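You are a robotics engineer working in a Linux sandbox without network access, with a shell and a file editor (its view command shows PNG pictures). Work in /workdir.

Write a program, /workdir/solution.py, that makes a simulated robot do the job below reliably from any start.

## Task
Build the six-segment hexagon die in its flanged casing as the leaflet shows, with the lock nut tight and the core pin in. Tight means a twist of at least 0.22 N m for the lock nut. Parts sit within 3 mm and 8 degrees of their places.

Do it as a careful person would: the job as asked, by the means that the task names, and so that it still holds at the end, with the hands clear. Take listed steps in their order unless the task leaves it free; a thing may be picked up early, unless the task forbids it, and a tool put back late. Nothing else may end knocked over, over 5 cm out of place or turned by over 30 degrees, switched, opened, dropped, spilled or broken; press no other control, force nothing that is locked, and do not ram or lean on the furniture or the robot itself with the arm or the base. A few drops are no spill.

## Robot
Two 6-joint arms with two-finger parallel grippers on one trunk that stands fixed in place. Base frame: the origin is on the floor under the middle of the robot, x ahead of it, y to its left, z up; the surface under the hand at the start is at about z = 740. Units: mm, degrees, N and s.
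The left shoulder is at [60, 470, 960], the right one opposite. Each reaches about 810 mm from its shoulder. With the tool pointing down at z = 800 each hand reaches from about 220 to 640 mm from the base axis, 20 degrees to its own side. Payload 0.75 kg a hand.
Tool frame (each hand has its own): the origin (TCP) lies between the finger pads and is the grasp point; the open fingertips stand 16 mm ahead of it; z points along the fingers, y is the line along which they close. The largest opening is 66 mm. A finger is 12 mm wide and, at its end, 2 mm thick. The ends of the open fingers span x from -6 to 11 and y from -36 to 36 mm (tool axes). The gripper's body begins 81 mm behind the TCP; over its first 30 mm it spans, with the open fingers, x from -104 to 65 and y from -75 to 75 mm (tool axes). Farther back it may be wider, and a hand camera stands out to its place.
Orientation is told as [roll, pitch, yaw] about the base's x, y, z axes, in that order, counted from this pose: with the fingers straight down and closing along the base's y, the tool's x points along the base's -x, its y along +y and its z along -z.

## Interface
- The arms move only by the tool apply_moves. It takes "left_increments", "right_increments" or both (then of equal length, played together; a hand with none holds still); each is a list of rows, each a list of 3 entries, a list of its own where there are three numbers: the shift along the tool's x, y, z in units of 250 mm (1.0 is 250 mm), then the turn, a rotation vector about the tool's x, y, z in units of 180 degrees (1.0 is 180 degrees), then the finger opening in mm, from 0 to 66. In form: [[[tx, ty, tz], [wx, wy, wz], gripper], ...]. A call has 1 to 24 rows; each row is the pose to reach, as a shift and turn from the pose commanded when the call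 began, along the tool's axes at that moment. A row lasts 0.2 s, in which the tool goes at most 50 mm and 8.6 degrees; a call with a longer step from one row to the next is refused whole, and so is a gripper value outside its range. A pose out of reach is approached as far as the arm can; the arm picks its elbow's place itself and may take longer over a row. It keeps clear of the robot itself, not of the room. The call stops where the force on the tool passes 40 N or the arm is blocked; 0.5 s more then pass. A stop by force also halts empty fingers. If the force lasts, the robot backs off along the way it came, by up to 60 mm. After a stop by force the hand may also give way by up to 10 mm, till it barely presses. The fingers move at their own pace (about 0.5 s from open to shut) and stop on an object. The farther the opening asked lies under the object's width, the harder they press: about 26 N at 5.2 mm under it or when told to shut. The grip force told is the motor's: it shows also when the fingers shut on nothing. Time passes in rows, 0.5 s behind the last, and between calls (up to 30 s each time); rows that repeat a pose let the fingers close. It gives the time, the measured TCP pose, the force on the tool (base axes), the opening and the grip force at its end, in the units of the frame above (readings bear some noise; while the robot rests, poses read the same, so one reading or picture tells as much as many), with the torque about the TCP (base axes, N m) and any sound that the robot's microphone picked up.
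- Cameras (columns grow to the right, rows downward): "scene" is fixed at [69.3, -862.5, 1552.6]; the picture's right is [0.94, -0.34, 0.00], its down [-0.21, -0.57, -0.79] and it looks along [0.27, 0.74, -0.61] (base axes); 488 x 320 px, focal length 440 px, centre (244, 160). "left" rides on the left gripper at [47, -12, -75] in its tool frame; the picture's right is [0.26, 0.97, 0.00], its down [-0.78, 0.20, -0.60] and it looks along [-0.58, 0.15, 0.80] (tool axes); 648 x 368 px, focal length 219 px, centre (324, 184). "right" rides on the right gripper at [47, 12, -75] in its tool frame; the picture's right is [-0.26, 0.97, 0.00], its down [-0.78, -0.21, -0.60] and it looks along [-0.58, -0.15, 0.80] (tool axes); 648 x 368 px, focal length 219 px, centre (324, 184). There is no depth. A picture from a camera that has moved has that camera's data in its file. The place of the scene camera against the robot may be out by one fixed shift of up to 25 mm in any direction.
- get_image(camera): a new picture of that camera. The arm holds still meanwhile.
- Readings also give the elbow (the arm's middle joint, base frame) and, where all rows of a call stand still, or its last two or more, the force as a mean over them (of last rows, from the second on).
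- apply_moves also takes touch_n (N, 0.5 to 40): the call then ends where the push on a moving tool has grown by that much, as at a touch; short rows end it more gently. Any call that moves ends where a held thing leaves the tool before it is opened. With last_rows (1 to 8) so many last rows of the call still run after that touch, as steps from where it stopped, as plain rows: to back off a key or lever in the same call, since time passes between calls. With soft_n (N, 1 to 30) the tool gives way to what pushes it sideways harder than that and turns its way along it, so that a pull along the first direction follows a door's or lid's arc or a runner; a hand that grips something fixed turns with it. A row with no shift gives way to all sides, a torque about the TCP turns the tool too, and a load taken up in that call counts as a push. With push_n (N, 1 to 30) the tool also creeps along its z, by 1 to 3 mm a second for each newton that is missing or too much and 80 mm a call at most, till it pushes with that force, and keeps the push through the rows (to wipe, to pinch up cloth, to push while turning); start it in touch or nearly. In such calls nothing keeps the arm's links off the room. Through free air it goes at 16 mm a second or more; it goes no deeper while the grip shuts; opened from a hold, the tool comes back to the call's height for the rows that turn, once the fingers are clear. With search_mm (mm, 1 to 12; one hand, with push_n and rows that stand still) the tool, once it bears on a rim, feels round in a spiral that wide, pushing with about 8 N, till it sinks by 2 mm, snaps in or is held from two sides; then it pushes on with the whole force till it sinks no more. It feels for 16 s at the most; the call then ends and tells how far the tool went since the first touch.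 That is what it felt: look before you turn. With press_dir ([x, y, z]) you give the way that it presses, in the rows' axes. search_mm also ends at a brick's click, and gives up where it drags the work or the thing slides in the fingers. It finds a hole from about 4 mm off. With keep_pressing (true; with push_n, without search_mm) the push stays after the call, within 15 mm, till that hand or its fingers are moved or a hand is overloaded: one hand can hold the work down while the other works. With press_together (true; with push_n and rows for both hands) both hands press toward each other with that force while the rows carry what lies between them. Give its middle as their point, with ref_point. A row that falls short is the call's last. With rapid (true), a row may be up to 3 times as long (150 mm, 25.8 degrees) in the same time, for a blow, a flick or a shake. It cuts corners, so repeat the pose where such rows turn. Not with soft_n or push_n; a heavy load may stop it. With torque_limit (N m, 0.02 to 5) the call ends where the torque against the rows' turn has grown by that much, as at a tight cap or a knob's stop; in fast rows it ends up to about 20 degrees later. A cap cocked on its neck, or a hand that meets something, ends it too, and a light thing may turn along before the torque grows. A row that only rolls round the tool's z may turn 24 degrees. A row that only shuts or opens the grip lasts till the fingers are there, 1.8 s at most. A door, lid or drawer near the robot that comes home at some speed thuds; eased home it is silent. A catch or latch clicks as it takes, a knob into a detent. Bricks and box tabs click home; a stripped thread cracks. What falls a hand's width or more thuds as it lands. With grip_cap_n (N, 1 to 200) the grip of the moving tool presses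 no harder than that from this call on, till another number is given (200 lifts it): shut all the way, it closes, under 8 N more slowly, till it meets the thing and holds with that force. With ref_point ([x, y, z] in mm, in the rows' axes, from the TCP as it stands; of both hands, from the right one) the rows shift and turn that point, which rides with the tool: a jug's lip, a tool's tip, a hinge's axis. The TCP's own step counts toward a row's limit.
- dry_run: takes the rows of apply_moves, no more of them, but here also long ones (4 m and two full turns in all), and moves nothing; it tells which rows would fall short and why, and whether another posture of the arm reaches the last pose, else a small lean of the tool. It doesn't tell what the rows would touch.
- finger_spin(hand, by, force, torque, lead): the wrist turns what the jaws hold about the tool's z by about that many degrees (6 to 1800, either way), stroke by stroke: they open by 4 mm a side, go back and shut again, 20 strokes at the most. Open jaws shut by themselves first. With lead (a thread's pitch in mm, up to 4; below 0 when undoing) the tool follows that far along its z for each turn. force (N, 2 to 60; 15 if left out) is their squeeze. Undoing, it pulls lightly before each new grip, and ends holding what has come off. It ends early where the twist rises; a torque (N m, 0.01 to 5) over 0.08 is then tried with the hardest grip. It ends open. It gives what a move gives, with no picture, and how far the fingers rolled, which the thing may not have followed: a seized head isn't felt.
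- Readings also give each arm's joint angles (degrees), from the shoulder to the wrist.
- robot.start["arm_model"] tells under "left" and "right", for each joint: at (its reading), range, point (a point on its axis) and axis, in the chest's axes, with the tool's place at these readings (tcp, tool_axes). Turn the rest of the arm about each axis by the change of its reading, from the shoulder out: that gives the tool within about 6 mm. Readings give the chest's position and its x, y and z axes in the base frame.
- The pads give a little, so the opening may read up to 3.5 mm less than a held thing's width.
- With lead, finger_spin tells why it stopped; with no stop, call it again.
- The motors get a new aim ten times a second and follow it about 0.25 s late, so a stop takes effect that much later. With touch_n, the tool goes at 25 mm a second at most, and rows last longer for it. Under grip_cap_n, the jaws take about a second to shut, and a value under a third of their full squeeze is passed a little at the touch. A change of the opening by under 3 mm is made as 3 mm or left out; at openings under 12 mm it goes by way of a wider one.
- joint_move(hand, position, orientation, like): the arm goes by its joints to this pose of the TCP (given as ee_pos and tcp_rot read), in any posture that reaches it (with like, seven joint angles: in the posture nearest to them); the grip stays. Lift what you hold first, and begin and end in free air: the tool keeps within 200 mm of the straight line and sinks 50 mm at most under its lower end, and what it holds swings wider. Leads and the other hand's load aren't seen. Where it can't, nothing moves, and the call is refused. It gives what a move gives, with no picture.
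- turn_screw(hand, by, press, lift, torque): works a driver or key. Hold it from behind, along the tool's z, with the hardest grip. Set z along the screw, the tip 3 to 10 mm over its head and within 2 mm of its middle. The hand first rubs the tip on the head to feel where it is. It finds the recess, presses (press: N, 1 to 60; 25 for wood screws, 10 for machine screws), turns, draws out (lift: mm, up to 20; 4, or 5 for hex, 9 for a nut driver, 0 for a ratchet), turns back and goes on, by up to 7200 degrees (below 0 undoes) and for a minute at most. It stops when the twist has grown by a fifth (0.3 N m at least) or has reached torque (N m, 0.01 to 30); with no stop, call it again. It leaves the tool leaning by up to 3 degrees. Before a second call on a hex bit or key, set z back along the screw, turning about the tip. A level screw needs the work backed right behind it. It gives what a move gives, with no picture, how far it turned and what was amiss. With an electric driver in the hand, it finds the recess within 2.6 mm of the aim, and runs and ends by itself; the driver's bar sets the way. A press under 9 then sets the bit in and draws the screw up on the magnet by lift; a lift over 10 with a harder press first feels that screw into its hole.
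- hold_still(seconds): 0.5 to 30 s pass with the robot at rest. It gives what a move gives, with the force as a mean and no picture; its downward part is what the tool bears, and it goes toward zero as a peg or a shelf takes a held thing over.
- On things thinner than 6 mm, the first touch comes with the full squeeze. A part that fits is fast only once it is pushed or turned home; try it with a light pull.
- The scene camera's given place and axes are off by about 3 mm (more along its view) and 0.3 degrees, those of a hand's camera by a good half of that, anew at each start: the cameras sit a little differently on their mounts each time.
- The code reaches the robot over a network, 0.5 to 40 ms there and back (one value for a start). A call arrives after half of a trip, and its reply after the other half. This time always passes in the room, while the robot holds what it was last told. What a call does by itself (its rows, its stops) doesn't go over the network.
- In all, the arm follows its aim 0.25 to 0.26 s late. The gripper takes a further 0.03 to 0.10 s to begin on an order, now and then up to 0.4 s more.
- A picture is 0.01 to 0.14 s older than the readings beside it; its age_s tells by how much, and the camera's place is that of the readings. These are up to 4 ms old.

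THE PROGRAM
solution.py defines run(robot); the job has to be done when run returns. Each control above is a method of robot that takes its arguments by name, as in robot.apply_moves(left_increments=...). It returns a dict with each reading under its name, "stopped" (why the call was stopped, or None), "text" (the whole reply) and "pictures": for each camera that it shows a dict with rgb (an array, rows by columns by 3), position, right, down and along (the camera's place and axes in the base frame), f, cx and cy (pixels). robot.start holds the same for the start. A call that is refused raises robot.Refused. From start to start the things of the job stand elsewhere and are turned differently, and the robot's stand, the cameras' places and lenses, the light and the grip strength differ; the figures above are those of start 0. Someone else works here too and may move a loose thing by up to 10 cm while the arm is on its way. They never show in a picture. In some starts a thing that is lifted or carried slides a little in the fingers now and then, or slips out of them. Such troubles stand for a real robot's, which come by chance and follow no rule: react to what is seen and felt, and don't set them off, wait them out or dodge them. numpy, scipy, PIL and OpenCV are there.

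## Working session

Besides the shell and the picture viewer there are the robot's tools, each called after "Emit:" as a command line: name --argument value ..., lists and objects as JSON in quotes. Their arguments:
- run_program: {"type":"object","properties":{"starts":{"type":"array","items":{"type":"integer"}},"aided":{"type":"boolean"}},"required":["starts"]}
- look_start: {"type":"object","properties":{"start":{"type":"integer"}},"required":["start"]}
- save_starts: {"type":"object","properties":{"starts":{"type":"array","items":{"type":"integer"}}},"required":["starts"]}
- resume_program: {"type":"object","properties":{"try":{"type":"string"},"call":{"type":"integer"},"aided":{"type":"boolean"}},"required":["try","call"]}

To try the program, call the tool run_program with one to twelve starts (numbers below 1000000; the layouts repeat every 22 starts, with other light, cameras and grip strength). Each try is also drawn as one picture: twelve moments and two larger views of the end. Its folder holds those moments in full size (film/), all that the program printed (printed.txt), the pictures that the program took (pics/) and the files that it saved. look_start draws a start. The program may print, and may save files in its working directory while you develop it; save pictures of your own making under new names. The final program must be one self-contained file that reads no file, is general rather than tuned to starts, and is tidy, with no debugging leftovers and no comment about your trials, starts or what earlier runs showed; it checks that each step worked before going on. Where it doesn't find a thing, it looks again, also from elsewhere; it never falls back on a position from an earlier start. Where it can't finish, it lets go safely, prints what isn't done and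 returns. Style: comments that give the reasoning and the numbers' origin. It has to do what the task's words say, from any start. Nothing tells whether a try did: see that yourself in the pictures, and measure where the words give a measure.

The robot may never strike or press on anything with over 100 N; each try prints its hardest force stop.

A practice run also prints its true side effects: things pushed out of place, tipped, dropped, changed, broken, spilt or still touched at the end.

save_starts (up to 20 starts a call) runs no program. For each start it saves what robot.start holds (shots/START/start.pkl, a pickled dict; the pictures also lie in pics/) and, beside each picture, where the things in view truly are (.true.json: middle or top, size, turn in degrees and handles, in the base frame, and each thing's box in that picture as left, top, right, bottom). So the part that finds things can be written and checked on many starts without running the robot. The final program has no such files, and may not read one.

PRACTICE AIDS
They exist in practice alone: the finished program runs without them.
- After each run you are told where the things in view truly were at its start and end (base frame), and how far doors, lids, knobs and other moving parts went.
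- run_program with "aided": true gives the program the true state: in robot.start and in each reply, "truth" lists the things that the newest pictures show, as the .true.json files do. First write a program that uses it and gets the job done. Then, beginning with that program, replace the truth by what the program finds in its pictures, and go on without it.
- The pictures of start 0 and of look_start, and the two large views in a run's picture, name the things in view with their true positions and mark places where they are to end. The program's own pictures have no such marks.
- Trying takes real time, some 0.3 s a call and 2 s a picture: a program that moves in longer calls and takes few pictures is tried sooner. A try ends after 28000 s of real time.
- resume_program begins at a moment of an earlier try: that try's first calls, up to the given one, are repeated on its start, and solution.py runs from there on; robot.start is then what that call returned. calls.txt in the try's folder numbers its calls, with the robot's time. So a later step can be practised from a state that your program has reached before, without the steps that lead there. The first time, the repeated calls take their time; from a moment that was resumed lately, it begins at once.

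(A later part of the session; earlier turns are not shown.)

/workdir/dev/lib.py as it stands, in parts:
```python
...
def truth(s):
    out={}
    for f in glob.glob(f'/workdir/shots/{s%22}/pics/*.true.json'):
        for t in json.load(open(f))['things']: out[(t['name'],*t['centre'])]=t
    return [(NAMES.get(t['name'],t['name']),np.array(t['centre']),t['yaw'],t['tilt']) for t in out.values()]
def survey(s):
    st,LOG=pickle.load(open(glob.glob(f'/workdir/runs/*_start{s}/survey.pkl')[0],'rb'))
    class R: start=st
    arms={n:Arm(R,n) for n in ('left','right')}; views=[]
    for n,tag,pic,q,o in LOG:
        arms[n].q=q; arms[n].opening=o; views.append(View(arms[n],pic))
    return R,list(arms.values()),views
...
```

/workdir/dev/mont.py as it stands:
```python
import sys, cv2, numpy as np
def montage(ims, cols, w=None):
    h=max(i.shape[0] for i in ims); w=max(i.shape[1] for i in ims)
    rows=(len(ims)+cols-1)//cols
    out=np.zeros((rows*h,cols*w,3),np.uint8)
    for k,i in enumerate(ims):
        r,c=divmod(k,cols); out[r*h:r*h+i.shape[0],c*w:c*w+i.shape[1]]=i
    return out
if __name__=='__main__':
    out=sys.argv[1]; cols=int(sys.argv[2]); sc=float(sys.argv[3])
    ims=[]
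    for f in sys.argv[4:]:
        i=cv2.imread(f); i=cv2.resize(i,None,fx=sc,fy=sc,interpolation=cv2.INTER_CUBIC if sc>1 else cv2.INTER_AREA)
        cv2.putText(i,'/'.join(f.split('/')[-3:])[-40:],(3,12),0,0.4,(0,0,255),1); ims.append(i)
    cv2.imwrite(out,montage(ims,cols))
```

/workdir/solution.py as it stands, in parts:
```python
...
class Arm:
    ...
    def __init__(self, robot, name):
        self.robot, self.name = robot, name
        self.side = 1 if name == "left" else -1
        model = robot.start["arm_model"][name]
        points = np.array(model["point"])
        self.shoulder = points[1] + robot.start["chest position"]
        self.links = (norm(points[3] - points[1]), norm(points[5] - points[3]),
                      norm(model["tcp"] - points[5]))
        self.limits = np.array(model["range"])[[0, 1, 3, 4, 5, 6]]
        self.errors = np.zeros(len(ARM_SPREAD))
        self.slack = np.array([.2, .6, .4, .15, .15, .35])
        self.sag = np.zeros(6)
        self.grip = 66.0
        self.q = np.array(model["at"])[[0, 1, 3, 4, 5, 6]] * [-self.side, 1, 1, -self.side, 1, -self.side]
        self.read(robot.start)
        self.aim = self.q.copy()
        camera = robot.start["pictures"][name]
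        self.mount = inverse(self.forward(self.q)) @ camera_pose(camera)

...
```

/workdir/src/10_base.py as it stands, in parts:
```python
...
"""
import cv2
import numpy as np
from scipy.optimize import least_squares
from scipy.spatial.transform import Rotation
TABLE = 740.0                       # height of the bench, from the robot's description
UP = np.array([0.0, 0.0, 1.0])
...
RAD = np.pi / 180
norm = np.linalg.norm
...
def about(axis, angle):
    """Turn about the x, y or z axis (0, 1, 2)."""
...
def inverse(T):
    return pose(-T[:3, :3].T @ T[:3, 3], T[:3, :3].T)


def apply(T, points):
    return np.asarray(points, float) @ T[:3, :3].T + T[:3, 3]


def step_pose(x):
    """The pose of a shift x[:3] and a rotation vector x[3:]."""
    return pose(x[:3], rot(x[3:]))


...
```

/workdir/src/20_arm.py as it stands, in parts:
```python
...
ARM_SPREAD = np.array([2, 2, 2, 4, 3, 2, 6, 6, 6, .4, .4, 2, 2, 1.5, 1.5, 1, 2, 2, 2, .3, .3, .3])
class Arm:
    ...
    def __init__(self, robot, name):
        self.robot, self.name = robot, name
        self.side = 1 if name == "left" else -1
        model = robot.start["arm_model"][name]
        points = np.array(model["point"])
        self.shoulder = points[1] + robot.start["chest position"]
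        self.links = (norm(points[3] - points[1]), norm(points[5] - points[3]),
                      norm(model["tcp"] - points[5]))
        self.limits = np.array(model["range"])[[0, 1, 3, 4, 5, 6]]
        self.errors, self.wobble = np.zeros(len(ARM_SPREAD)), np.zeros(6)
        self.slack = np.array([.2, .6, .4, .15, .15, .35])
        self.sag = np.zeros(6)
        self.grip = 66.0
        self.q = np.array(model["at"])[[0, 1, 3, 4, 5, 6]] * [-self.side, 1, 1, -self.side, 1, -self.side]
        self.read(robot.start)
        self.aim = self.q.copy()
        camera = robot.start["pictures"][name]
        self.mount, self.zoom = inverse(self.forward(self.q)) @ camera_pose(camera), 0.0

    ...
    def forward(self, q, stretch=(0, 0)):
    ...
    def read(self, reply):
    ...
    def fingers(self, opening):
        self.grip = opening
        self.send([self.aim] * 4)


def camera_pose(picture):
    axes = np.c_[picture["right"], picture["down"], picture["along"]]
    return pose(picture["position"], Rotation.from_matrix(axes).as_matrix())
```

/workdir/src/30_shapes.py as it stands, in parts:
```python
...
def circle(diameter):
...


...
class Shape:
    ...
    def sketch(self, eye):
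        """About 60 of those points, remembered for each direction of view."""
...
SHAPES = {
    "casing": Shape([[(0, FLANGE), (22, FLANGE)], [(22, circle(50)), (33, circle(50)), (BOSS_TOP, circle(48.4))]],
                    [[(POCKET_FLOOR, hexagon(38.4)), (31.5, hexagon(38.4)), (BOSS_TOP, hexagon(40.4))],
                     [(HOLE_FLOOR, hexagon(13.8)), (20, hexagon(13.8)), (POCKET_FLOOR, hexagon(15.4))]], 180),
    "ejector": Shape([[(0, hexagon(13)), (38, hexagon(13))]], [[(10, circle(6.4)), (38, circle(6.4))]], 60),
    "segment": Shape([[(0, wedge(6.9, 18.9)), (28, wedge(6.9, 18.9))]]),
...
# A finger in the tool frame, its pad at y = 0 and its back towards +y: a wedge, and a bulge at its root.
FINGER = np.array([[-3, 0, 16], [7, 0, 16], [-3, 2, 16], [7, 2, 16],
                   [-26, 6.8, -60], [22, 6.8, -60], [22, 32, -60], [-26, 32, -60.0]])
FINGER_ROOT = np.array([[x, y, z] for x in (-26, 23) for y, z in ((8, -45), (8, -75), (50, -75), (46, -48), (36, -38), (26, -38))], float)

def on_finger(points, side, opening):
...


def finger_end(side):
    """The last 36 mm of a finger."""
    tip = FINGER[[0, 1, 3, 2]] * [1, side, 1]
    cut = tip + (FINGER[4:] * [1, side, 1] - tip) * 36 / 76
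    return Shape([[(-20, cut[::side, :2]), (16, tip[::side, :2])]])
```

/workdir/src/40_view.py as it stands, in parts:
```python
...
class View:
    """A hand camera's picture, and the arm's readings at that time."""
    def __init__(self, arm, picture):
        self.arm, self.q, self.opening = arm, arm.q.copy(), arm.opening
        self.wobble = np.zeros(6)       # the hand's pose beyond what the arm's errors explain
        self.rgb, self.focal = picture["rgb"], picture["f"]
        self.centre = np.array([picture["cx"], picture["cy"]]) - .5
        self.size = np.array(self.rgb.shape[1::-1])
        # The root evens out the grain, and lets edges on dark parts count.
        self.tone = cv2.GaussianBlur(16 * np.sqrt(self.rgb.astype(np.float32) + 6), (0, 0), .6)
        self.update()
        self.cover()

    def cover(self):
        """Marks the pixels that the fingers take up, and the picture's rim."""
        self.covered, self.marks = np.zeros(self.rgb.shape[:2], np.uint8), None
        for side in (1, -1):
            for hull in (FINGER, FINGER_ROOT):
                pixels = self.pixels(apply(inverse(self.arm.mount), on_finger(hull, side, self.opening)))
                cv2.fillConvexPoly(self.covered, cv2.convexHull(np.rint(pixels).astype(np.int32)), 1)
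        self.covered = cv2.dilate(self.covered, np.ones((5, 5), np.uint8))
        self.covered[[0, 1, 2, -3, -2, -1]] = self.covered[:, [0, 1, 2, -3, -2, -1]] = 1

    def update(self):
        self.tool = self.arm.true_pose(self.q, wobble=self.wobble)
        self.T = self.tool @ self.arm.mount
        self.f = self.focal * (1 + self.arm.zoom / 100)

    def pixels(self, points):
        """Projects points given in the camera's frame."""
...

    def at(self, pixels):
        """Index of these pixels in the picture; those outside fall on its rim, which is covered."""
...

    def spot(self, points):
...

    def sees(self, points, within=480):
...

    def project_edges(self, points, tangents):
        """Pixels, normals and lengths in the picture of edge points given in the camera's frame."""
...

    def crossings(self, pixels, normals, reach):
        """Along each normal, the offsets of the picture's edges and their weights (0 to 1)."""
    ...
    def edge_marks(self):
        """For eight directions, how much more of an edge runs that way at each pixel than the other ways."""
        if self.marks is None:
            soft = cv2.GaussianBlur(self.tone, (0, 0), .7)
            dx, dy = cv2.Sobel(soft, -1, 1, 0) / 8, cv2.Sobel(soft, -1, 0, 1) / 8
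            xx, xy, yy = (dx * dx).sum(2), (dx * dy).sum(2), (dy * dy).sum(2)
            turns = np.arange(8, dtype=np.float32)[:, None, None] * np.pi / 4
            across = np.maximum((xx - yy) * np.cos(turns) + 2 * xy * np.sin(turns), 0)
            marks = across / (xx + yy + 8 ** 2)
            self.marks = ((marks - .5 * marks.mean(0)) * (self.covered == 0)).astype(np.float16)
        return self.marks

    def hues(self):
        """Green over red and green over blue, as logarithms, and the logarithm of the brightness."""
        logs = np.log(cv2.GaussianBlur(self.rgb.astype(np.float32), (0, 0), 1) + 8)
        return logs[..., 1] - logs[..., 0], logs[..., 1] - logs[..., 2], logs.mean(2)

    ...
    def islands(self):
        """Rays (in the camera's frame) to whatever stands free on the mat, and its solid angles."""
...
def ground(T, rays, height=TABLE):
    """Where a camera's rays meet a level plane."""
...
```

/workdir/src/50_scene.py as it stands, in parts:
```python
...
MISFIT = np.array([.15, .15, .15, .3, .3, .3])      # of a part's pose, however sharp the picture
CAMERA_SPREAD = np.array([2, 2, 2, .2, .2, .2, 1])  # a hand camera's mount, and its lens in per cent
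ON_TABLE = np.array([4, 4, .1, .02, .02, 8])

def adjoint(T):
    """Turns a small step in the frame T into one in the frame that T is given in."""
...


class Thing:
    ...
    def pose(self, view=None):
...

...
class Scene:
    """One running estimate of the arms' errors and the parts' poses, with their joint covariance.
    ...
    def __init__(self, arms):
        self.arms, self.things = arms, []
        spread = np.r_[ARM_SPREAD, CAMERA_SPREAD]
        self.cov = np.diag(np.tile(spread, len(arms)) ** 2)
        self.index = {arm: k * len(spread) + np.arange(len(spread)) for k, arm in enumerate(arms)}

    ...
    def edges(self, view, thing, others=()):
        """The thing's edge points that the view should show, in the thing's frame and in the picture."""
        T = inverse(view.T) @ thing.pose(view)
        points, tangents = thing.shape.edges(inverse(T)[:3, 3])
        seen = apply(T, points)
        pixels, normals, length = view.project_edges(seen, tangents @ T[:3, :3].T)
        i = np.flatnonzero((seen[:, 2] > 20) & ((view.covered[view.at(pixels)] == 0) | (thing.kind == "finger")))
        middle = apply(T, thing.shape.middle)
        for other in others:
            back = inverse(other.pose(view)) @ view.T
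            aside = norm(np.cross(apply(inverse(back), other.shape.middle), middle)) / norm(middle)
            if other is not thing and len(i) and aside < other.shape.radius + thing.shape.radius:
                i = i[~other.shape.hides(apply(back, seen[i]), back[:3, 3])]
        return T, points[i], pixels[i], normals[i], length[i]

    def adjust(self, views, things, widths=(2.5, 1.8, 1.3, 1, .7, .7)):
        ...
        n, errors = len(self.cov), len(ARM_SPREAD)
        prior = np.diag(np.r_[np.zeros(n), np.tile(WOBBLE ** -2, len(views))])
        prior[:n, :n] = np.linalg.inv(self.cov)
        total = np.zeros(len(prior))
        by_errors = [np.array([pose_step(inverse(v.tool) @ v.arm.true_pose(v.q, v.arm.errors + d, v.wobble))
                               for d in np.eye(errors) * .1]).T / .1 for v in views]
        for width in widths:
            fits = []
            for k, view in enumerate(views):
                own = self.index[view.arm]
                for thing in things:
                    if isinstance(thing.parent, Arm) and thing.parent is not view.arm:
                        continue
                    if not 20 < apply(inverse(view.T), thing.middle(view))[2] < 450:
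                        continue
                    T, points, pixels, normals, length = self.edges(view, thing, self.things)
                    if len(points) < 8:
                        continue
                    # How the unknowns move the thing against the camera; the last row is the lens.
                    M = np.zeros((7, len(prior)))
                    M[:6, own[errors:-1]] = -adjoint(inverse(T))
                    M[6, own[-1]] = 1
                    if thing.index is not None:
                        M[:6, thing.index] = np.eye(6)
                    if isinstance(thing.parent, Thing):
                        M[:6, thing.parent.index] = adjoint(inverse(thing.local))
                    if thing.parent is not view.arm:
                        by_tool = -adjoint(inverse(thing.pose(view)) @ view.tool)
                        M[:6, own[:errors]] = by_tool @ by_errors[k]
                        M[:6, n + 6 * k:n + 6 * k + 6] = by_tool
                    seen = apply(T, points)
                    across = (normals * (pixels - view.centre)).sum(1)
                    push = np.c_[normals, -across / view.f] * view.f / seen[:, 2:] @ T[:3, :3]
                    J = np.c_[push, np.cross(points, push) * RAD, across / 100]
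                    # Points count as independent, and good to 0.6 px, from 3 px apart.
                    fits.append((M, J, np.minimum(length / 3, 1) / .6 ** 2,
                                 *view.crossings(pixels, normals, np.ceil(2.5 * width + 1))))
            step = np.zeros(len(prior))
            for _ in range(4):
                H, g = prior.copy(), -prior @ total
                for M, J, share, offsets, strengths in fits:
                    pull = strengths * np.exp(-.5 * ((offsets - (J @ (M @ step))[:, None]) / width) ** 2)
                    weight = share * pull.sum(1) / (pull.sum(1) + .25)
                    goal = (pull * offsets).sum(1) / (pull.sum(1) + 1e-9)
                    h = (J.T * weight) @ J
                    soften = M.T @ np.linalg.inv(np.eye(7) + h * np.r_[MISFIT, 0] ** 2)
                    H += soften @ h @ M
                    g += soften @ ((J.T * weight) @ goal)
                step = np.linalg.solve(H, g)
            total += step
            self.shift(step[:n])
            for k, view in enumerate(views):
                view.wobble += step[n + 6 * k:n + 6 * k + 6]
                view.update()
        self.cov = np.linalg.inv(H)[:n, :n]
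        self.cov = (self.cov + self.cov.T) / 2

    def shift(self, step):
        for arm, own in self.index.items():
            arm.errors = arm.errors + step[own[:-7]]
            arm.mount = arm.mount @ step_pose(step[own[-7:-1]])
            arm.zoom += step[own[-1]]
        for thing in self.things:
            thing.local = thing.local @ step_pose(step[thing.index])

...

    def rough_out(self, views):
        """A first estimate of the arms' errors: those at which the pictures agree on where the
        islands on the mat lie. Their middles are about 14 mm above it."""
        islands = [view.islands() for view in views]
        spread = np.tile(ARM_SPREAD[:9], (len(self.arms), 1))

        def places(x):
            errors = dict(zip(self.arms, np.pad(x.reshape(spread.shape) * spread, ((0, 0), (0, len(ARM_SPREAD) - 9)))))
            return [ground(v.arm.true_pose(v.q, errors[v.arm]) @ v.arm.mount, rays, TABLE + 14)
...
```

View /workdir/v/a.png

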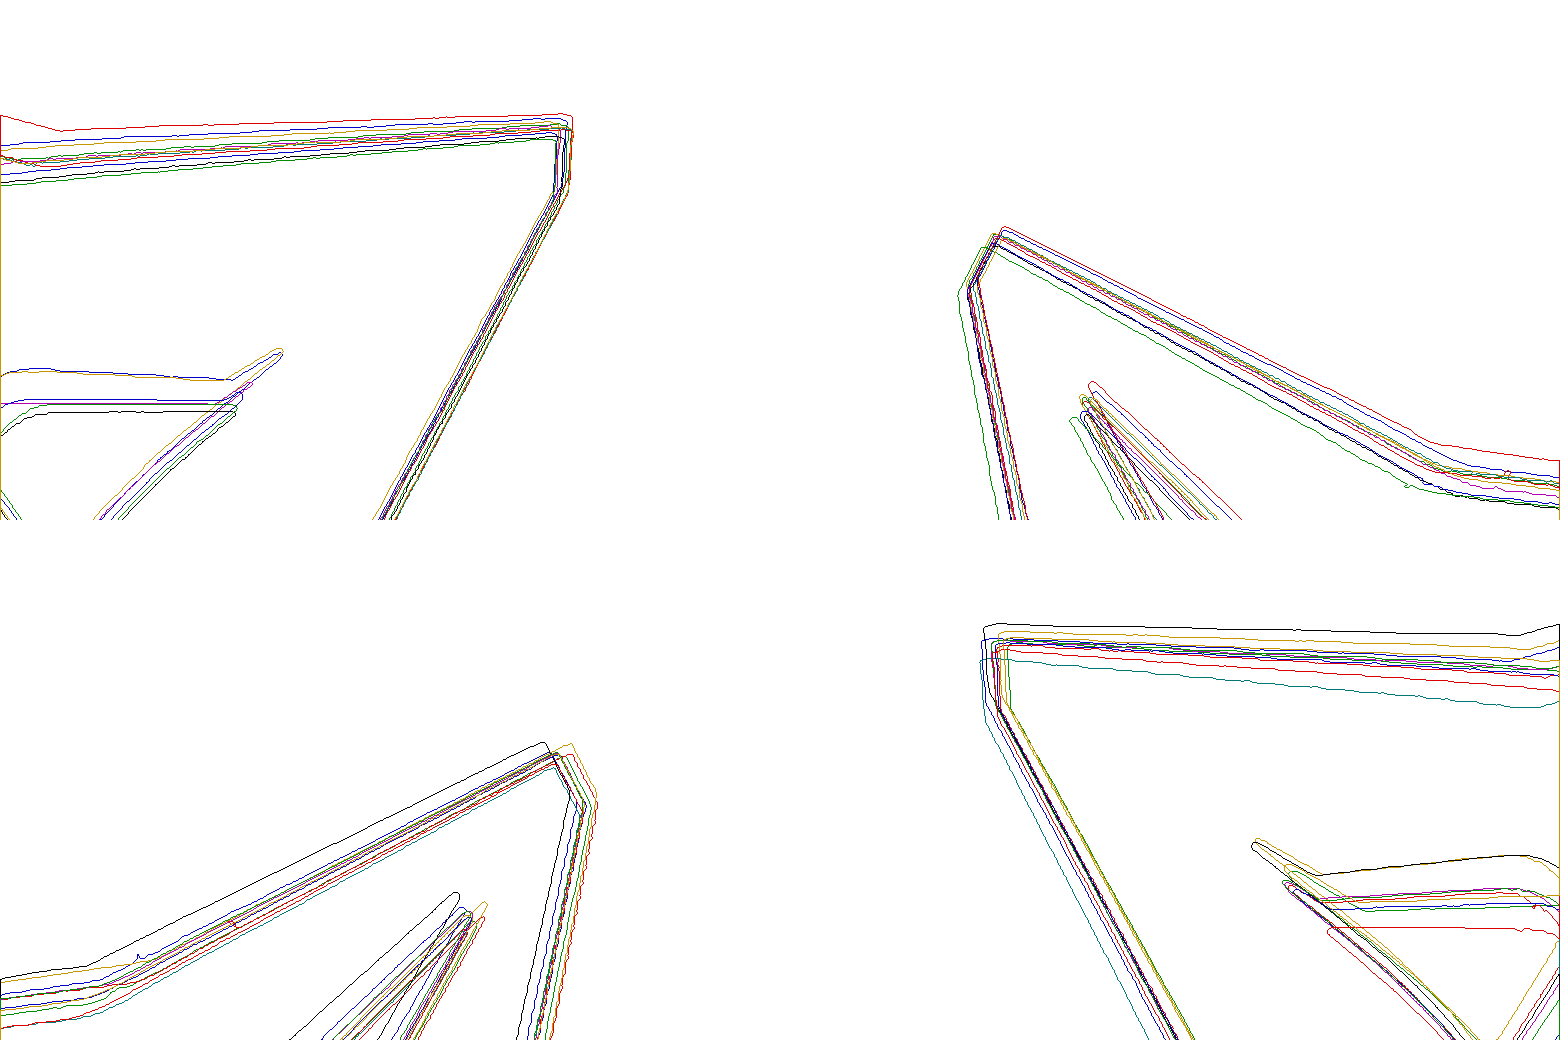

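```bash
cd /workdir && cat > /tmp/a.py <<'EOF'
exec(open('/workdir/dev/lib.py').read())
D=pickle.load(open('/tmp/med.pkl','rb')); V=[]; MM={'left':[],'right':[]}
for s in range(11):
    R,arms,views=survey(s)
    for a in arms:
        v=View(a,dict(rgb=D[s,a.name].astype(np.uint8),f=219.3,cx=324,cy=184)); v.opening=66; V.append(v); MM[a.name].append(a.mount)
M0={n:pose(np.mean(m,0)[:3,3],Rotation.from_matrix(np.mean(m,0)[:3,:3]).as_matrix()) for n,m in MM.items()}
print({n:m[:3,3] for n,m in M0.items()})
def lines(g):
    x0,x1,z,t,y0,ax,ay,cx,cy=g; k=np.linspace(3,38,20)[:,None]
    A=np.array([x0,y0+t,z])+k*[ax,ay,-1]; C=np.array([x1,y0,z])+k*[cx,cy,-1]; B=np.array([x0,y0,z])+np.linspace(.2,.8,8)[:,None]*[x1-x0,0,0]
    return np.r_[A,C,B],np.r_[np.tile([ax,ay,-1],(20,1)),np.tile([cx,cy,-1],(20,1)),np.tile([1.,0,0],(8,1))]
def proj(v,g,m):
    P,T=lines(g); P=np.r_[on_finger(P,1,66),on_finger(P,-1,66)]; T=np.r_[T,T*[1,-1,1]]; I=inverse(M0[v.arm.name]@step_pose(m))
    return v.project_edges(apply(I,P),T@I[:3,:3].T)
g0=np.array([-3,7,16,2,0,-.3,.4,.2,.09]); x=np.r_[g0,np.zeros(6*len(V))]; sp=np.r_[[2,2,1,.5,1,.1,.1,.1,.1],np.tile([1.3,1.3,1.3,.15,.15,.15],len(V))]; x0=x.copy()
for reach in (9,5,3,2):
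    obs=[]
    for i,v in enumerate(V):
        uv,n,_=proj(v,x[:9],x[9+6*i:15+6*i]); S,W=v.crossings(uv,n,reach); j=W.argmax(1); obs.append((uv+n*S[np.arange(len(j)),j][:,None],n))
    def res(x): return np.r_[np.concatenate([np.arcsinh(((proj(v,x[:9],x[9+6*i:15+6*i])[0]-o[0])*o[1]).sum(1)/.3)*.5 for i,(v,o) in enumerate(zip(V,obs))]),(x-x0)/sp]
    x=least_squares(res,x,max_nfev=8).x; r=res(x)[:96*len(V)].reshape(-1,96)*.6
    print(np.round(x[:9],3).tolist(),r.std())
m=x[9:].reshape(-1,6); print(m[::2].mean(0),m[1::2].mean(0),m.std(0)); print(r[::2].mean(0)[::2]); print(r[1::2].mean(0)[::2])
EOF
python3 /tmp/a.py
```

```text
{'left': array([ 47.44, -12.42, -75.06]), 'right': array([ 46.99,  12.43, -74.14])}
[-3.99, 9.883, 15.743, 2.694, -0.239, -0.415, 0.512, 0.159, 0.099] 0.7961001072943342
[-3.403, 9.762, 15.894, 2.834, -0.208, -0.404, 0.475, 0.157, 0.109] 0.6988276750259904
[-2.644, 9.181, 15.864, 2.404, -0.208, -0.455, 0.512, 0.166, 0.126] 0.5636644057739821
[-2.411, 8.799, 16.007, 2.179, -0.152, -0.445, 0.502, 0.177, 0.127] 0.4591518571400074
[ 0.19  0.05  0.07 -0.00  0.01 -0.03] [ 0.12  0.04 -0.00  0.01  0.01  0.01] [ 0.80  0.78  1.06  0.04  0.04  0.11]
[ 0.29  0.08 -0.09  0.07 -0.04  0.39  0.23 -0.24 -0.16  0.28 -0.35 -0.59 -0.22  0.21  0.10  0.12  0.03  0.05 -0.11 -0.08  0.06  0.05  0.01 -0.03 -0.20  0.15 -0.02  0.39 -0.14  0.13 -0.10  0.23 -0.16 -0.11  0.69 -0.04
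  0.10  0.04  0.14  0.08  0.09 -0.02 -0.02 -0.01  0.07  0.12 -0.02 -0.09]
[-0.13 -0.23  0.26  0.30  0.13 -0.12  0.13  0.17 -0.08  0.30 -0.44  0.01  0.01  0.02 -0.11  0.06  0.00 -0.02 -0.08 -0.03 -0.01 -0.00 -0.02 -0.15  0.24 -0.01 -0.07 -0.13  0.04 -0.35 -0.21  0.15 -0.22  0.02  0.21  0.60
  0.56 -0.19 -0.17 -0.08 -0.07 -0.09 -0.01 -0.00 -0.07  0.13 -0.07 -0.06]
```

```bash
cd /workdir && sed -i 's/^for reach in (9,5,3,2):/for reach in (9,7,5,4,4,3,3,2,2):/; s/j=W.argmax(1); obs/ins=v.rgb[v.at(uv[:,None]+n[:,None]*(S[...,None]+1.5))].mean(2)-v.rgb[v.at(uv[:,None]+n[:,None]*(S[...,None]-1.5))].mean(2); j=((W>0)*np.abs(ins)).argmax(1); obs/' /tmp/a.py && cat >> /tmp/a.py <<'EOF'
ims=[]
for i in (0,3,8,13):
    v=V[i]; im=cv2.resize((255*(v.rgb[90:230,170:490,::-1]/255.)**.6).astype(np.uint8),None,fx=2.5,fy=2.5,interpolation=cv2.INTER_CUBIC)
    for u in proj(v,x[:9],x[9+6*i:15+6*i])[0]: cv2.circle(im,tuple(np.rint(((u-[170,90]+.5)*2.5-.5)*16).astype(int).tolist()),16,(0,0,255),-1,cv2.LINE_AA,4)
    ims.append(im)
cv2.imwrite('/workdir/v/a.png',montage(ims,2))
EOF
python3 /tmp/a.py | tail -8 | cut -c1-200
```

```text
[-7.362, 9.193, 15.68, 1.211, -0.209, -0.093, 0.387, 0.165, 0.142] 0.5562897516224802
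[-7.356, 9.045, 15.738, 1.184, -0.22, -0.073, 0.369, 0.173, 0.136] 0.4716415296890781
[-7.303, 9.005, 15.759, 1.19, -0.208, -0.076, 0.365, 0.173, 0.136] 0.4583025571094213
[ 0.28 -0.15 -0.08  0.00  0.02 -0.02] [-0.31  0.18  0.15  0.00 -0.01  0.03] [ 0.90  0.93  1.12  0.03  0.03  0.11]
[ 0.06 -0.08  0.01  0.22  0.12 -0.68 -0.11  0.23 -0.29 -0.25 -0.47 -0.74  0.20  0.13  0.12  0.08  0.07 -0.01 -0.09 -0.16  0.24  0.40 -0.02 -0.05  0.02  0.06 -0.19  0.31 -0.04  0.35  0.02  0.46  0.60  
  0.14  0.06  0.10 -0.03  0.09 -0.03 -0.08 -0.11  0.22 -0.27  0.19  0.05]
[-0.18  0.30  0.25 -0.42 -0.08  0.17  0.00  0.14  0.23 -0.03 -0.47  0.30 -0.19 -0.20 -0.03 -0.20 -0.03  0.06 -0.04 -0.09 -0.18  0.26 -0.07 -0.12 -0.41  0.10  0.50  0.31 -0.09  0.55  0.01 -0.13  0.19  
 -0.04 -0.31 -0.13 -0.17 -0.05 -0.04 -0.03  0.13 -0.00 -0.44  0.10  0.06]
```

View /workdir/v/a.png

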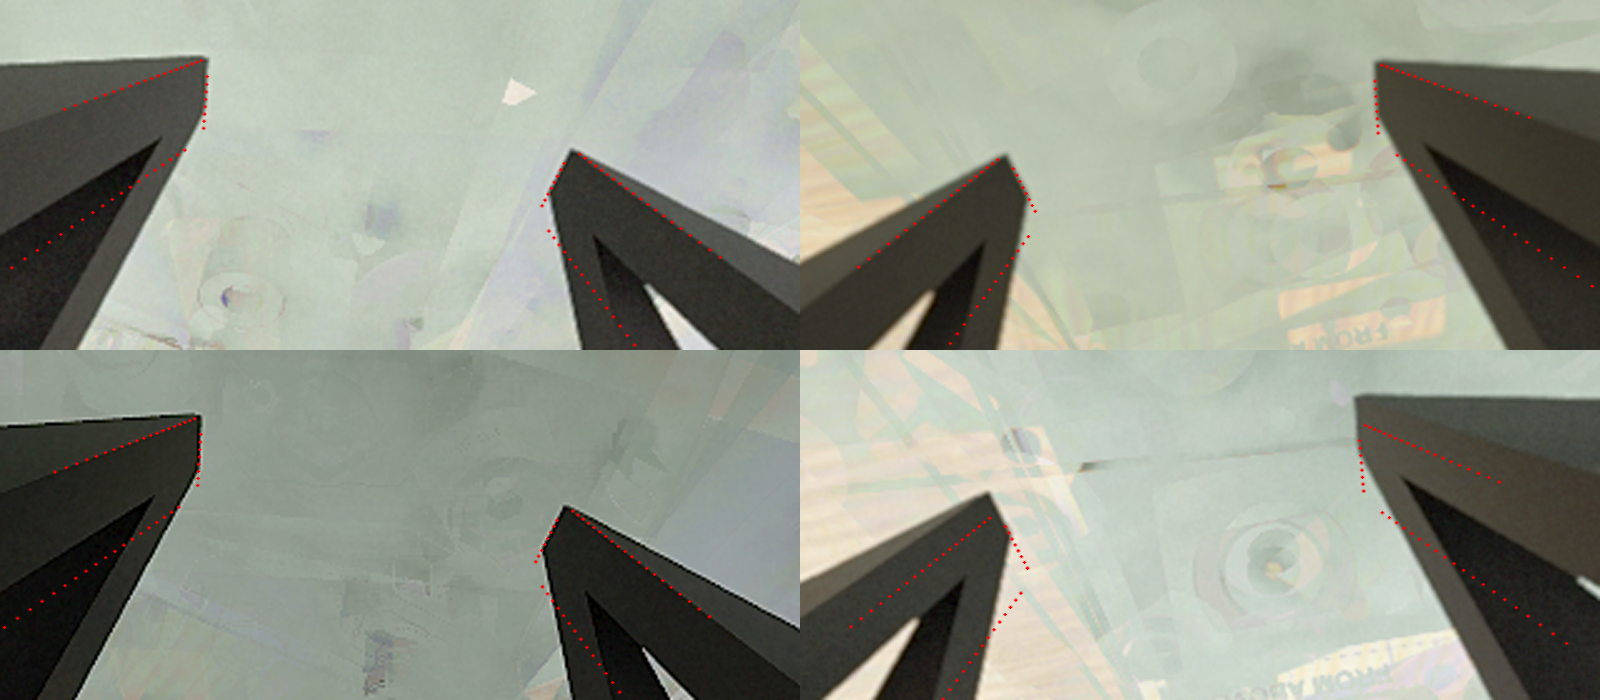

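```bash
cd /workdir && cat > /tmp/b.py <<'EOF'
exec(open('/workdir/dev/lib.py').read())
R,arms,views=survey(0); v=views[8]
for s in(1,-1):
    p=v.pixels(apply(inverse(v.arm.mount),on_finger(FINGER,s,66))); print(p.round().tolist(),cv2.convexHull(p.astype(np.float32),returnPoints=False).ravel())
print(v.arm.mount)
EOF
python3 /tmp/b.py
```

```text
[[396.0, 140.0], [395.0, 119.0], [401.0, 139.0], [400.0, 118.0], [525.0, 372.0], [659.0, 235.0], [1032.0, 182.0], [660.0, 363.0]] [ 6  7  4  0  1  3]
[[260.0, 172.0], [251.0, 154.0], [256.0, 173.0], [247.0, 155.0], [210.0, 394.0], [35.0, 324.0], [-79.0, 341.0], [134.0, 400.0]] [ 0  4  7  6  3  1]
[[ -0.26  -0.78  -0.58  46.77]
 [  0.97  -0.21  -0.15  12.25]
 [ -0.00  -0.60   0.80 -74.18]
 [  0.00   0.00   0.00   1.00]]
```

```bash
cd /workdir && sed -i 's/^    x0,x1,z,t,y0/    x1,x0,z,t,y0/; s/^g0=np.array(\[-3,7,16,2,0,-.3,.4,.2,.09\])/g0=np.array([-3,7,16,2,0,.2,.4,-.3,.09])/' /tmp/a.py && python3 /tmp/a.py | tail -8 | cut -c1-200
```

```text
[-0.897, 8.42, 16.14, 2.791, -0.153, 0.207, 0.418, -0.354, 0.095] 0.132455006802881
[-0.883, 8.428, 16.112, 2.805, -0.164, 0.206, 0.419, -0.353, 0.095] 0.11238535163237433
[-0.882, 8.428, 16.114, 2.805, -0.164, 0.207, 0.418, -0.353, 0.095] 0.1086197524097461
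[ 0.26 -0.21 -0.03  0.00  0.01 -0.01] [ 0.04  0.38  0.14  0.00 -0.02  0.08] [ 0.93  1.02  1.26  0.04  0.04  0.10]
[ 0.12 -0.01 -0.01 -0.01  0.00 -0.04 -0.03 -0.03 -0.01 -0.03  0.01  0.01 -0.01  0.05  0.02  0.02  0.06  0.03  0.02  0.00  0.02  0.02  0.06  0.06  0.01  0.03  0.03  0.03  0.06  0.00  0.01  0.00 -0.02  
 -0.02  0.00 -0.01 -0.02 -0.01 -0.00 -0.03  0.01 -0.12 -0.09 -0.03  0.07]
[-0.09 -0.07 -0.00 -0.08  0.00 -0.04  0.01  0.09  0.04 -0.01 -0.00  0.02 -0.00  0.00 -0.03 -0.02  0.01 -0.02  0.00 -0.03  0.02  0.02 -0.05 -0.11 -0.10 -0.10 -0.05 -0.05 -0.03 -0.05 -0.02 -0.04  0.01  
  0.04  0.00  0.03  0.01  0.02  0.03  0.02  0.02  0.04  0.02  0.05  0.02]
```

View /workdir/v/a.png

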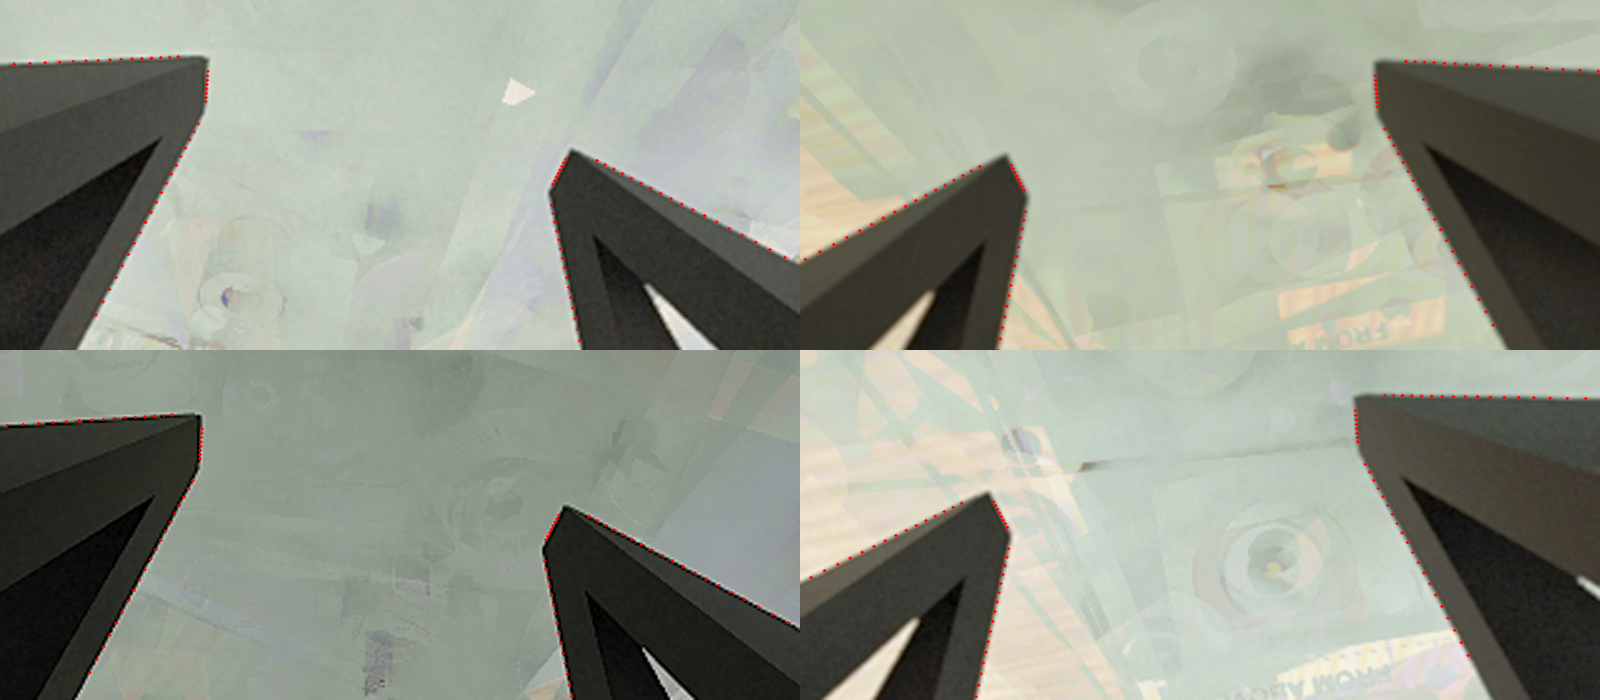

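```bash
cd /workdir && python3 - <<'EOF'
def sub(f,a,b):
    s=open(f).read(); assert a in s,(f,a); open(f,'w').write(s.replace(a,b))
def cut(f,a,b,new=''):
    s=open(f).read(); i=s.index(a); j=s.index(b,i) if b else len(s); open(f,'w').write(s[:i]+new+s[j:])
sub('src/20_arm.py',"self.mount, self.zoom = inverse(self.forward(self.q)) @ camera_pose(camera), 0.0","self.mount = inverse(self.forward(self.q)) @ camera_pose(camera)")
sub('src/40_view.py','self.rgb, self.focal =','self.rgb, self.f =')
sub('src/40_view.py','        self.f = self.focal * (1 + self.arm.zoom / 100)\n','')
cut('src/30_shapes.py','\n\ndef finger_end',None)
cut('src/30_shapes.py','FINGER = np','FINGER_ROOT','''FINGER = np.array([[-.9, -.2, 16.1], [8.4, -.2, 16.1], [-.9, 2.6, 16.1], [8.4, 2.6, 16.1],
                   [-27.8, 7.0, -60], [24.2, 7.0, -60], [24.2, 34.4, -60], [-27.8, 34.4, -60]])
''')
f='src/50_scene.py'
cut(f,'CAMERA_SPREAD','ON_TABLE')
cut(f,'        spread = np.r_[ARM_SPREAD, CAMERA','    def add','''        self.cov = np.diag(np.tile(ARM_SPREAD, len(arms)) ** 2)
        self.index = dict(zip(arms, np.arange(len(self.cov)).reshape(len(arms), -1)))

''')
sub(f,'((view.covered[view.at(pixels)] == 0) | (thing.kind == "finger"))','(view.covered[view.at(pixels)] == 0)')
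cut(f,'                    # How the unknowns','                    # Points count','''                    M = np.zeros((6, len(prior)))       # how the unknowns move the thing against the camera
                    M[:, thing.index] = np.eye(6)
                    if isinstance(thing.parent, Thing):
                        M[:, thing.parent.index] = adjoint(inverse(thing.local))
                    if thing.parent is not view.arm:
                        by_tool = -adjoint(inverse(thing.pose(view)) @ view.tool)
                        M[:, self.index[view.arm]] = by_tool @ by_errors[k]
                        M[:, n + 6 * k:n + 6 * k + 6] = by_tool
                    outward = (normals * (pixels - view.centre)).sum(1) / view.f
                    push = np.c_[normals, -outward] * view.f / apply(T, points)[:, 2:] @ T[:3, :3]
                    J = np.c_[push, np.cross(points, push) * RAD]
''')
sub(f,"                own = self.index[view.arm]\n","")
sub(f,"np.eye(7) + h * np.r_[MISFIT, 0] ** 2","np.eye(6) + h * MISFIT ** 2")
cut(f,'            self.shift(step[:n])','            for k, view in enumerate(views):\n                view.wobble','''            for arm in self.arms:
                arm.errors = arm.errors + step[self.index[arm]]
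            for thing in self.things:
                thing.local = thing.local @ step_pose(step[thing.index])
''')
cut(f,'    def shift(self','    def rough_out')
s=open('src/40_view.py').read()
s+='''

def fit_mount(arm, views):
    """Finds how the camera sits on the hand, from the outline of the open fingers.

    In the median of the views the fingers stay sharp and the room behind them is wiped out.
    """
    view = copy.copy(views[0])
    view.take(np.median([v.rgb for v in views], axis=0))
    points, tangents = [], []
    for side in (1, -1):
        corners = on_finger(FINGER, side, view.opening)
        for a, b, shares in ((3, 6, (.04, .5)), (0, 4, (.04, .5)), (0, 1, (.2, .8))):
            tangents += [(corners[b] - corners[a]) / norm(corners[b] - corners[a])] * 14
            points += [corners[a] + (corners[b] - corners[a]) * f for f in np.linspace(*shares, 14)]

    def outline(x):
        T = inverse(arm.mount @ step_pose(x * [1.3, 1.3, 1.3, .1, .1, .1]))
        return view.project_edges(apply(T, points), tangents @ T[:3, :3].T)[:2]

    x = np.zeros(6)
    for reach in (12, 7, 4, 2):
        pixels, normals = outline(x)
        offsets, strengths = view.crossings(pixels, normals, reach)
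        goal = pixels + normals * offsets[np.arange(len(pixels)), strengths.argmax(1), None]
        x = least_squares(lambda x: np.r_[np.arcsinh(((outline(x)[0] - goal) * normals).sum(1) / .3) / 2, x], x).x
    arm.mount = arm.mount @ step_pose(x * [1.3, 1.3, 1.3, .1, .1, .1])
    for view in views:
        view.update()
        view.cover()
'''
i=s.index('        self.rgb, self.f ='); j=s.index('    def cover')
s=s[:i]+'''        self.f, self.centre = picture["f"], np.array([picture["cx"], picture["cy"]]) - .5
        self.take(picture["rgb"])
        self.update()
        self.cover()

    def take(self, rgb):
        self.rgb, self.size = rgb, np.array(rgb.shape[1::-1])
        # The root evens out the grain, and lets edges on dark parts count.
        self.tone = cv2.GaussianBlur(16 * np.sqrt(rgb.astype(np.float32) + 6), (0, 0), .6)

'''+s[j:]
open('src/40_view.py','w').write(s)
sub('src/10_base.py','import cv2\n','import copy\n\nimport cv2\n')
sub('src/10_base.py','from scipy.optimize','from scipy.ndimage import maximum_filter\nfrom scipy.optimize')
EOF
cat > src/55_search.py <<'EOF'


# ---------------------------------------------------------------------------- finding parts

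BENCH = np.array([[200.0, -440.0], [720.0, 520.0]])     # where a part within the arms' reach can be
BRASS = ("ejector", "pin")
PIN_FOOT = 6.0                      # the pin's hole in the block ends so far above the table


def standing(x, y, yaw):
    return pose([x, y, TABLE], about(2, yaw))


def match(views, shape, poses, shifts, above=0.0):
    """How well the views show the shape at each pose, moved by each shift; 0.25 and more is good.

    Only edges `above` the table count. Few visible edges lower the score.
    """
    total, count = np.zeros((2, len(poses), len(shifts)), np.float32)
    for view in views:
        middle = apply(poses[0], shape.middle) + shifts.mean(0)
        distance = norm(middle - view.T[:3, 3])
        if distance > 480 or not view.sees(middle + np.r_[shifts[::7] - shifts.mean(0), np.eye(3) * shape.radius,
                                                           -np.eye(3) * shape.radius], 600).any():
            continue
        to_camera, marks = inverse(view.T), view.edge_marks()
        moves = (shifts @ to_camera[:3, :3].T).astype(np.float32)[:, None]
        share = min(1, (300 / distance) ** 2)
        for k, T in enumerate(poses):
            points, tangents = shape.sketch(apply(inverse(T), view.T[:3, 3] - shifts.mean(0)))
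            high = apply(T, points)[:, 2] > TABLE + above - 1
            T = to_camera @ T
            points = apply(T, points[high])
            normals = view.project_edges(points + moves.mean(0), tangents[high] @ T[:3, :3].T)[1]
            way = np.rint(np.arctan2(normals[:, 1], normals[:, 0]) * 8 / np.pi).astype(int) % 8
            rows, columns = view.at(view.pixels(points.astype(np.float32) + moves))
            total[k] += share * marks[way, rows, columns].sum(1, dtype=np.float32)
            count[k] += share * (view.covered[rows, columns] == 0).sum(1)
    return total / (count + 25)


def grid(low, high, step):
    """Shifts over a level rectangle."""
    x, y = np.meshgrid(np.arange(low[0], high[0] + 1e-6, step), np.arange(low[1], high[1] + 1e-6, step), indexing="ij")
    return np.stack([x, y, 0 * x], -1)


def turns(shape, step):
    return np.arange(0, max(shape.period, 1), step)


def sweep(views, shape, rest, low, high, above=0.0, keep=4):
    """The best matches (score, pose) of a shape, posed as `rest` on the table, within a rectangle."""
    spots = grid(low, high, 2.5)
    yaws = turns(shape, 20 if shape.radius < 20 else 10) if rest[2, 2] > .99 else np.arange(0, 360, 12)
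    poses = [standing(0, 0, yaw) @ rest for yaw in yaws]
    # Only where the views show some edges is it worth trying the shape.
    middles = spots + apply(poses[0], shape.middle)[2] * UP
    busy, seen = np.zeros((2,) + spots.shape[:2])
    for view in views:
        near = view.sees(middles)
        busy += near * view.busy()[view.spot(middles)]
        seen += near
    worth = maximum_filter(busy > .5 * seen, 3 if shape.radius < 25 else 13)
    scores = np.zeros((len(poses),) + worth.shape, np.float32)
    for i in range(0, worth.shape[0], 20):
        for j in range(0, worth.shape[1], 20):
            a, b = np.nonzero(worth[i:i + 20, j:j + 20])
            if len(a):
                scores[:, a + i, b + j] = match(views, shape, poses, spots[a + i, b + j], above)
    best = scores.max(0)
    peaks = np.argwhere((best == maximum_filter(best, 9)) & (best > .08))
    peaks = sorted(peaks.tolist(), key=lambda p: -best[p[0], p[1]])[:keep]
    return [refine(views, shape, pose(spots[i, j]) @ poses[scores[:, i, j].argmax()], 2.5, 12, above) for i, j in peaks]


def refine(views, shape, T, reach, turn, above=0.0):
    """The best match (score, pose) within `reach` and `turn` of T."""
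    shifts = grid([-reach] * 2, [reach] * 2, .8 if reach < 5 else 1.25).reshape(-1, 3)
    yaws = np.arange(-turn, turn + 1, 4) if shape.period or T[2, 2] < .99 else [0]
    poses = [pose(T[:3, 3], about(2, yaw) @ T[:3, :3]) for yaw in yaws]
    scores = match(views, shape, poses, shifts, above)
    k, i = np.unravel_index(scores.argmax(), scores.shape)
    return scores[k, i], pose(shifts[i]) @ poses[k]
EOF
python3 - <<'EOF'
def sub(f,a,b):
    s=open(f).read(); assert a in s,(f,a); open(f,'w').write(s.replace(a,b))
sub('/workdir/src/40_view.py','    def hues(self):','''    def busy(self):
        """The pixels that have edges within a part's width."""
        self.edge_marks()
        return self.near_edges

    def hues(self):''')
sub('/workdir/src/40_view.py',"        return self.marks\n","            self.near_edges = cv2.blur(marks.max(0) * (self.covered == 0), (17, 17)) > .1\n        return self.marks\n")
EOF
cat > /tmp/a.py <<'EOF'
exec(open('/workdir/dev/lib.py').read())
for s in map(int,sys.argv[1:]):
    R,arms,views=survey(s); sc=Scene(arms)
    for a in arms: fit_mount(a,[v for v in views if v.arm is a])
    sc.rough_out(views)
    TR=truth(s); tr=np.array([t[1] for t in TR])
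    P=np.concatenate([ground(v.T,v.islands()[0],754) for v in views]); d=P[:,None,:2]-tr[:,:2]; d=d[np.arange(len(P)),norm(d,axis=2).argmin(1)]; m=np.median(d,0)
    print(s,arms[0].mount[:3,3],arms[1].mount[:3,3],m,'%.1f'%np.median(norm(d-m,axis=1)))
    for k,sh in SHAPES.items():
        t=time.time(); f=sweep(views,sh,pose([0,0,6 if k=='pin' else 0]),*BENCH,26 if k=='pin' else 0,keep=9 if k=='segment' else 3); msg=''
        for q,T in sorted(f,key=lambda x:-x[0]):
            d=norm(tr[:,:2]+m-T[:2,3],axis=1); j=d.argmin(); msg+=' %.2f'%q+('*' if d[j]<8 and TR[j][0]==k else '('+(TR[j][0][-7:] if d[j]<25 else '%d,%d'%tuple(T[:2,3]))+')')
        print('   ',k,'%.1fs'%(time.time()-t),msg)
EOF
python3 /tmp/a.py 0 1 2 > /tmp/o1 & python3 /tmp/a.py 3 5 9 > /tmp/o2; wait; cat /tmp/o1 /tmp/o2
```

```text
0 [ 45.94 -12.59 -74.08] [ 46.02  13.46 -74.98] [-11.77   1.06] 2.9
    casing 21.4s  0.37* 0.22(nut) 0.22(block)
    ejector 4.2s  0.45* 0.29(644,211) 0.24(662,-210)
    segment 13.1s  0.45* 0.44* 0.42* 0.39* 0.37* 0.35* 0.34(648,210) 0.30(268,-275) 0.30(ejector)
    ring 6.2s  0.48* 0.24(casing) 0.22(nut)
    nut 1.6s  0.59* 0.25(block) 0.25(casing)
    pin 1.2s  0.47* 0.22(489,492) 0.21(653,-107)
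    block 21.2s  0.54* 0.40(g punch) 0.31(632,-295)
1 [ 47.93 -12.21 -76.23] [ 46.55  10.91 -72.53] [-1.95  1.45] 2.1
    casing 18.4s  0.34* 0.24(396,488) 0.23(447,518)
    ejector 4.2s  0.35* 0.27(669,213) 0.25(662,199)
    segment 11.4s  0.36* 0.34* 0.33* 0.32* 0.32* 0.31* 0.30(662,199) 0.28(ejector) 0.27(pin)
    ring 5.7s  0.37* 0.29(396,507) 0.22(casing)
    nut 1.4s  0.40* 0.26(447,512) 0.25(393,503)
    pin 1.1s  0.32* 0.24(512,404) 0.20(segment)
    block 19.8s  0.46* 0.36(511,340) 0.31(casing)
2 [ 48.32 -12.74 -75.95] [ 47.98  11.60 -76.09] [-0.09  2.58] 2.1
    casing 20.6s  0.40* 0.22(ring) 0.22(619,-38)
    ejector 4.7s  0.44* 0.32(707,245) 0.26(702,232)
    segment 13.3s  0.46* 0.42* 0.42(645,87) 0.40* 0.38* 0.37(707,245) 0.36* 0.32(639,-225) 0.32(620,-225)
    ring 6.2s  0.51* 0.25(casing) 0.20(nut)
    nut 1.4s  0.49* 0.28(casing) 0.28(block)
    pin 1.2s  0.35* 0.23(n punch) 0.23(685,239)
    block 19.4s  0.52* 0.34(593,-247) 0.32(581,-247)
3 [ 46.92 -11.18 -74.44] [ 46.51  11.21 -76.72] [-5.07  4.18] 3.2
    casing 21.4s  0.36* 0.19(block) 0.18(nut)
    ejector 4.5s  0.44* 0.30(674,332) 0.24(714,-165)
    segment 13.8s  0.46* 0.41* 0.40* 0.39* 0.38* 0.38* 0.32(679,334) 0.27(554,-120) 0.26(ejector)
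    ring 6.6s  0.51* 0.26(casing) 0.21(nut)
    nut 1.7s  0.48* 0.27(casing) 0.23(ring)
    pin 1.3s  0.44* 0.25(651,314) 0.22(710,-167)
    block 21.4s  0.50* 0.32(pin) 0.30(block)
5 [ 47.58 -13.12 -75.57] [ 48.66  14.07 -74.51] [ 0.08 -1.32] 1.8
    casing 19.0s  0.35* 0.20(640,-88) 0.20(ring)
    ejector 4.2s  0.26(ejector) 0.25(segment) 0.22(segment)
    segment 11.9s  0.50* 0.47* 0.46* 0.43* 0.39* 0.37* 0.30(669,-226) 0.30(686,-229) 0.29(639,-228)
    ring 5.8s  0.41* 0.24(casing) 0.21(nut)
    nut 1.2s  0.45* 0.24(636,-77) 0.24(casing)
    pin 1.1s  0.33(pin) 0.22(n punch) 0.22(689,-220)
    block 19.5s  0.38(pin) 0.33(g punch) 0.30(477,-249)
9 [ 45.65 -12.95 -75.41] [ 47.38  12.65 -72.90] [-6.52 -0.85] 1.6
    casing 20.3s  0.38* 0.23(block) 0.22(block)
    ejector 4.3s  0.33* 0.28(697,171) 0.23(574,481)
    segment 12.1s  0.46* 0.41* 0.41* 0.40* 0.39* 0.38* 0.36(ejector) 0.32(690,171) 0.24(232,-164)
    ring 6.0s  0.50* 0.22(nut) 0.22(casing)
    nut 1.5s  0.44* 0.27(block) 0.25(ring)
    pin 1.2s  0.41* 0.25(693,165) 0.24(559,445)
    block 19.2s  0.54* 0.34(g punch) 0.33(block)
```

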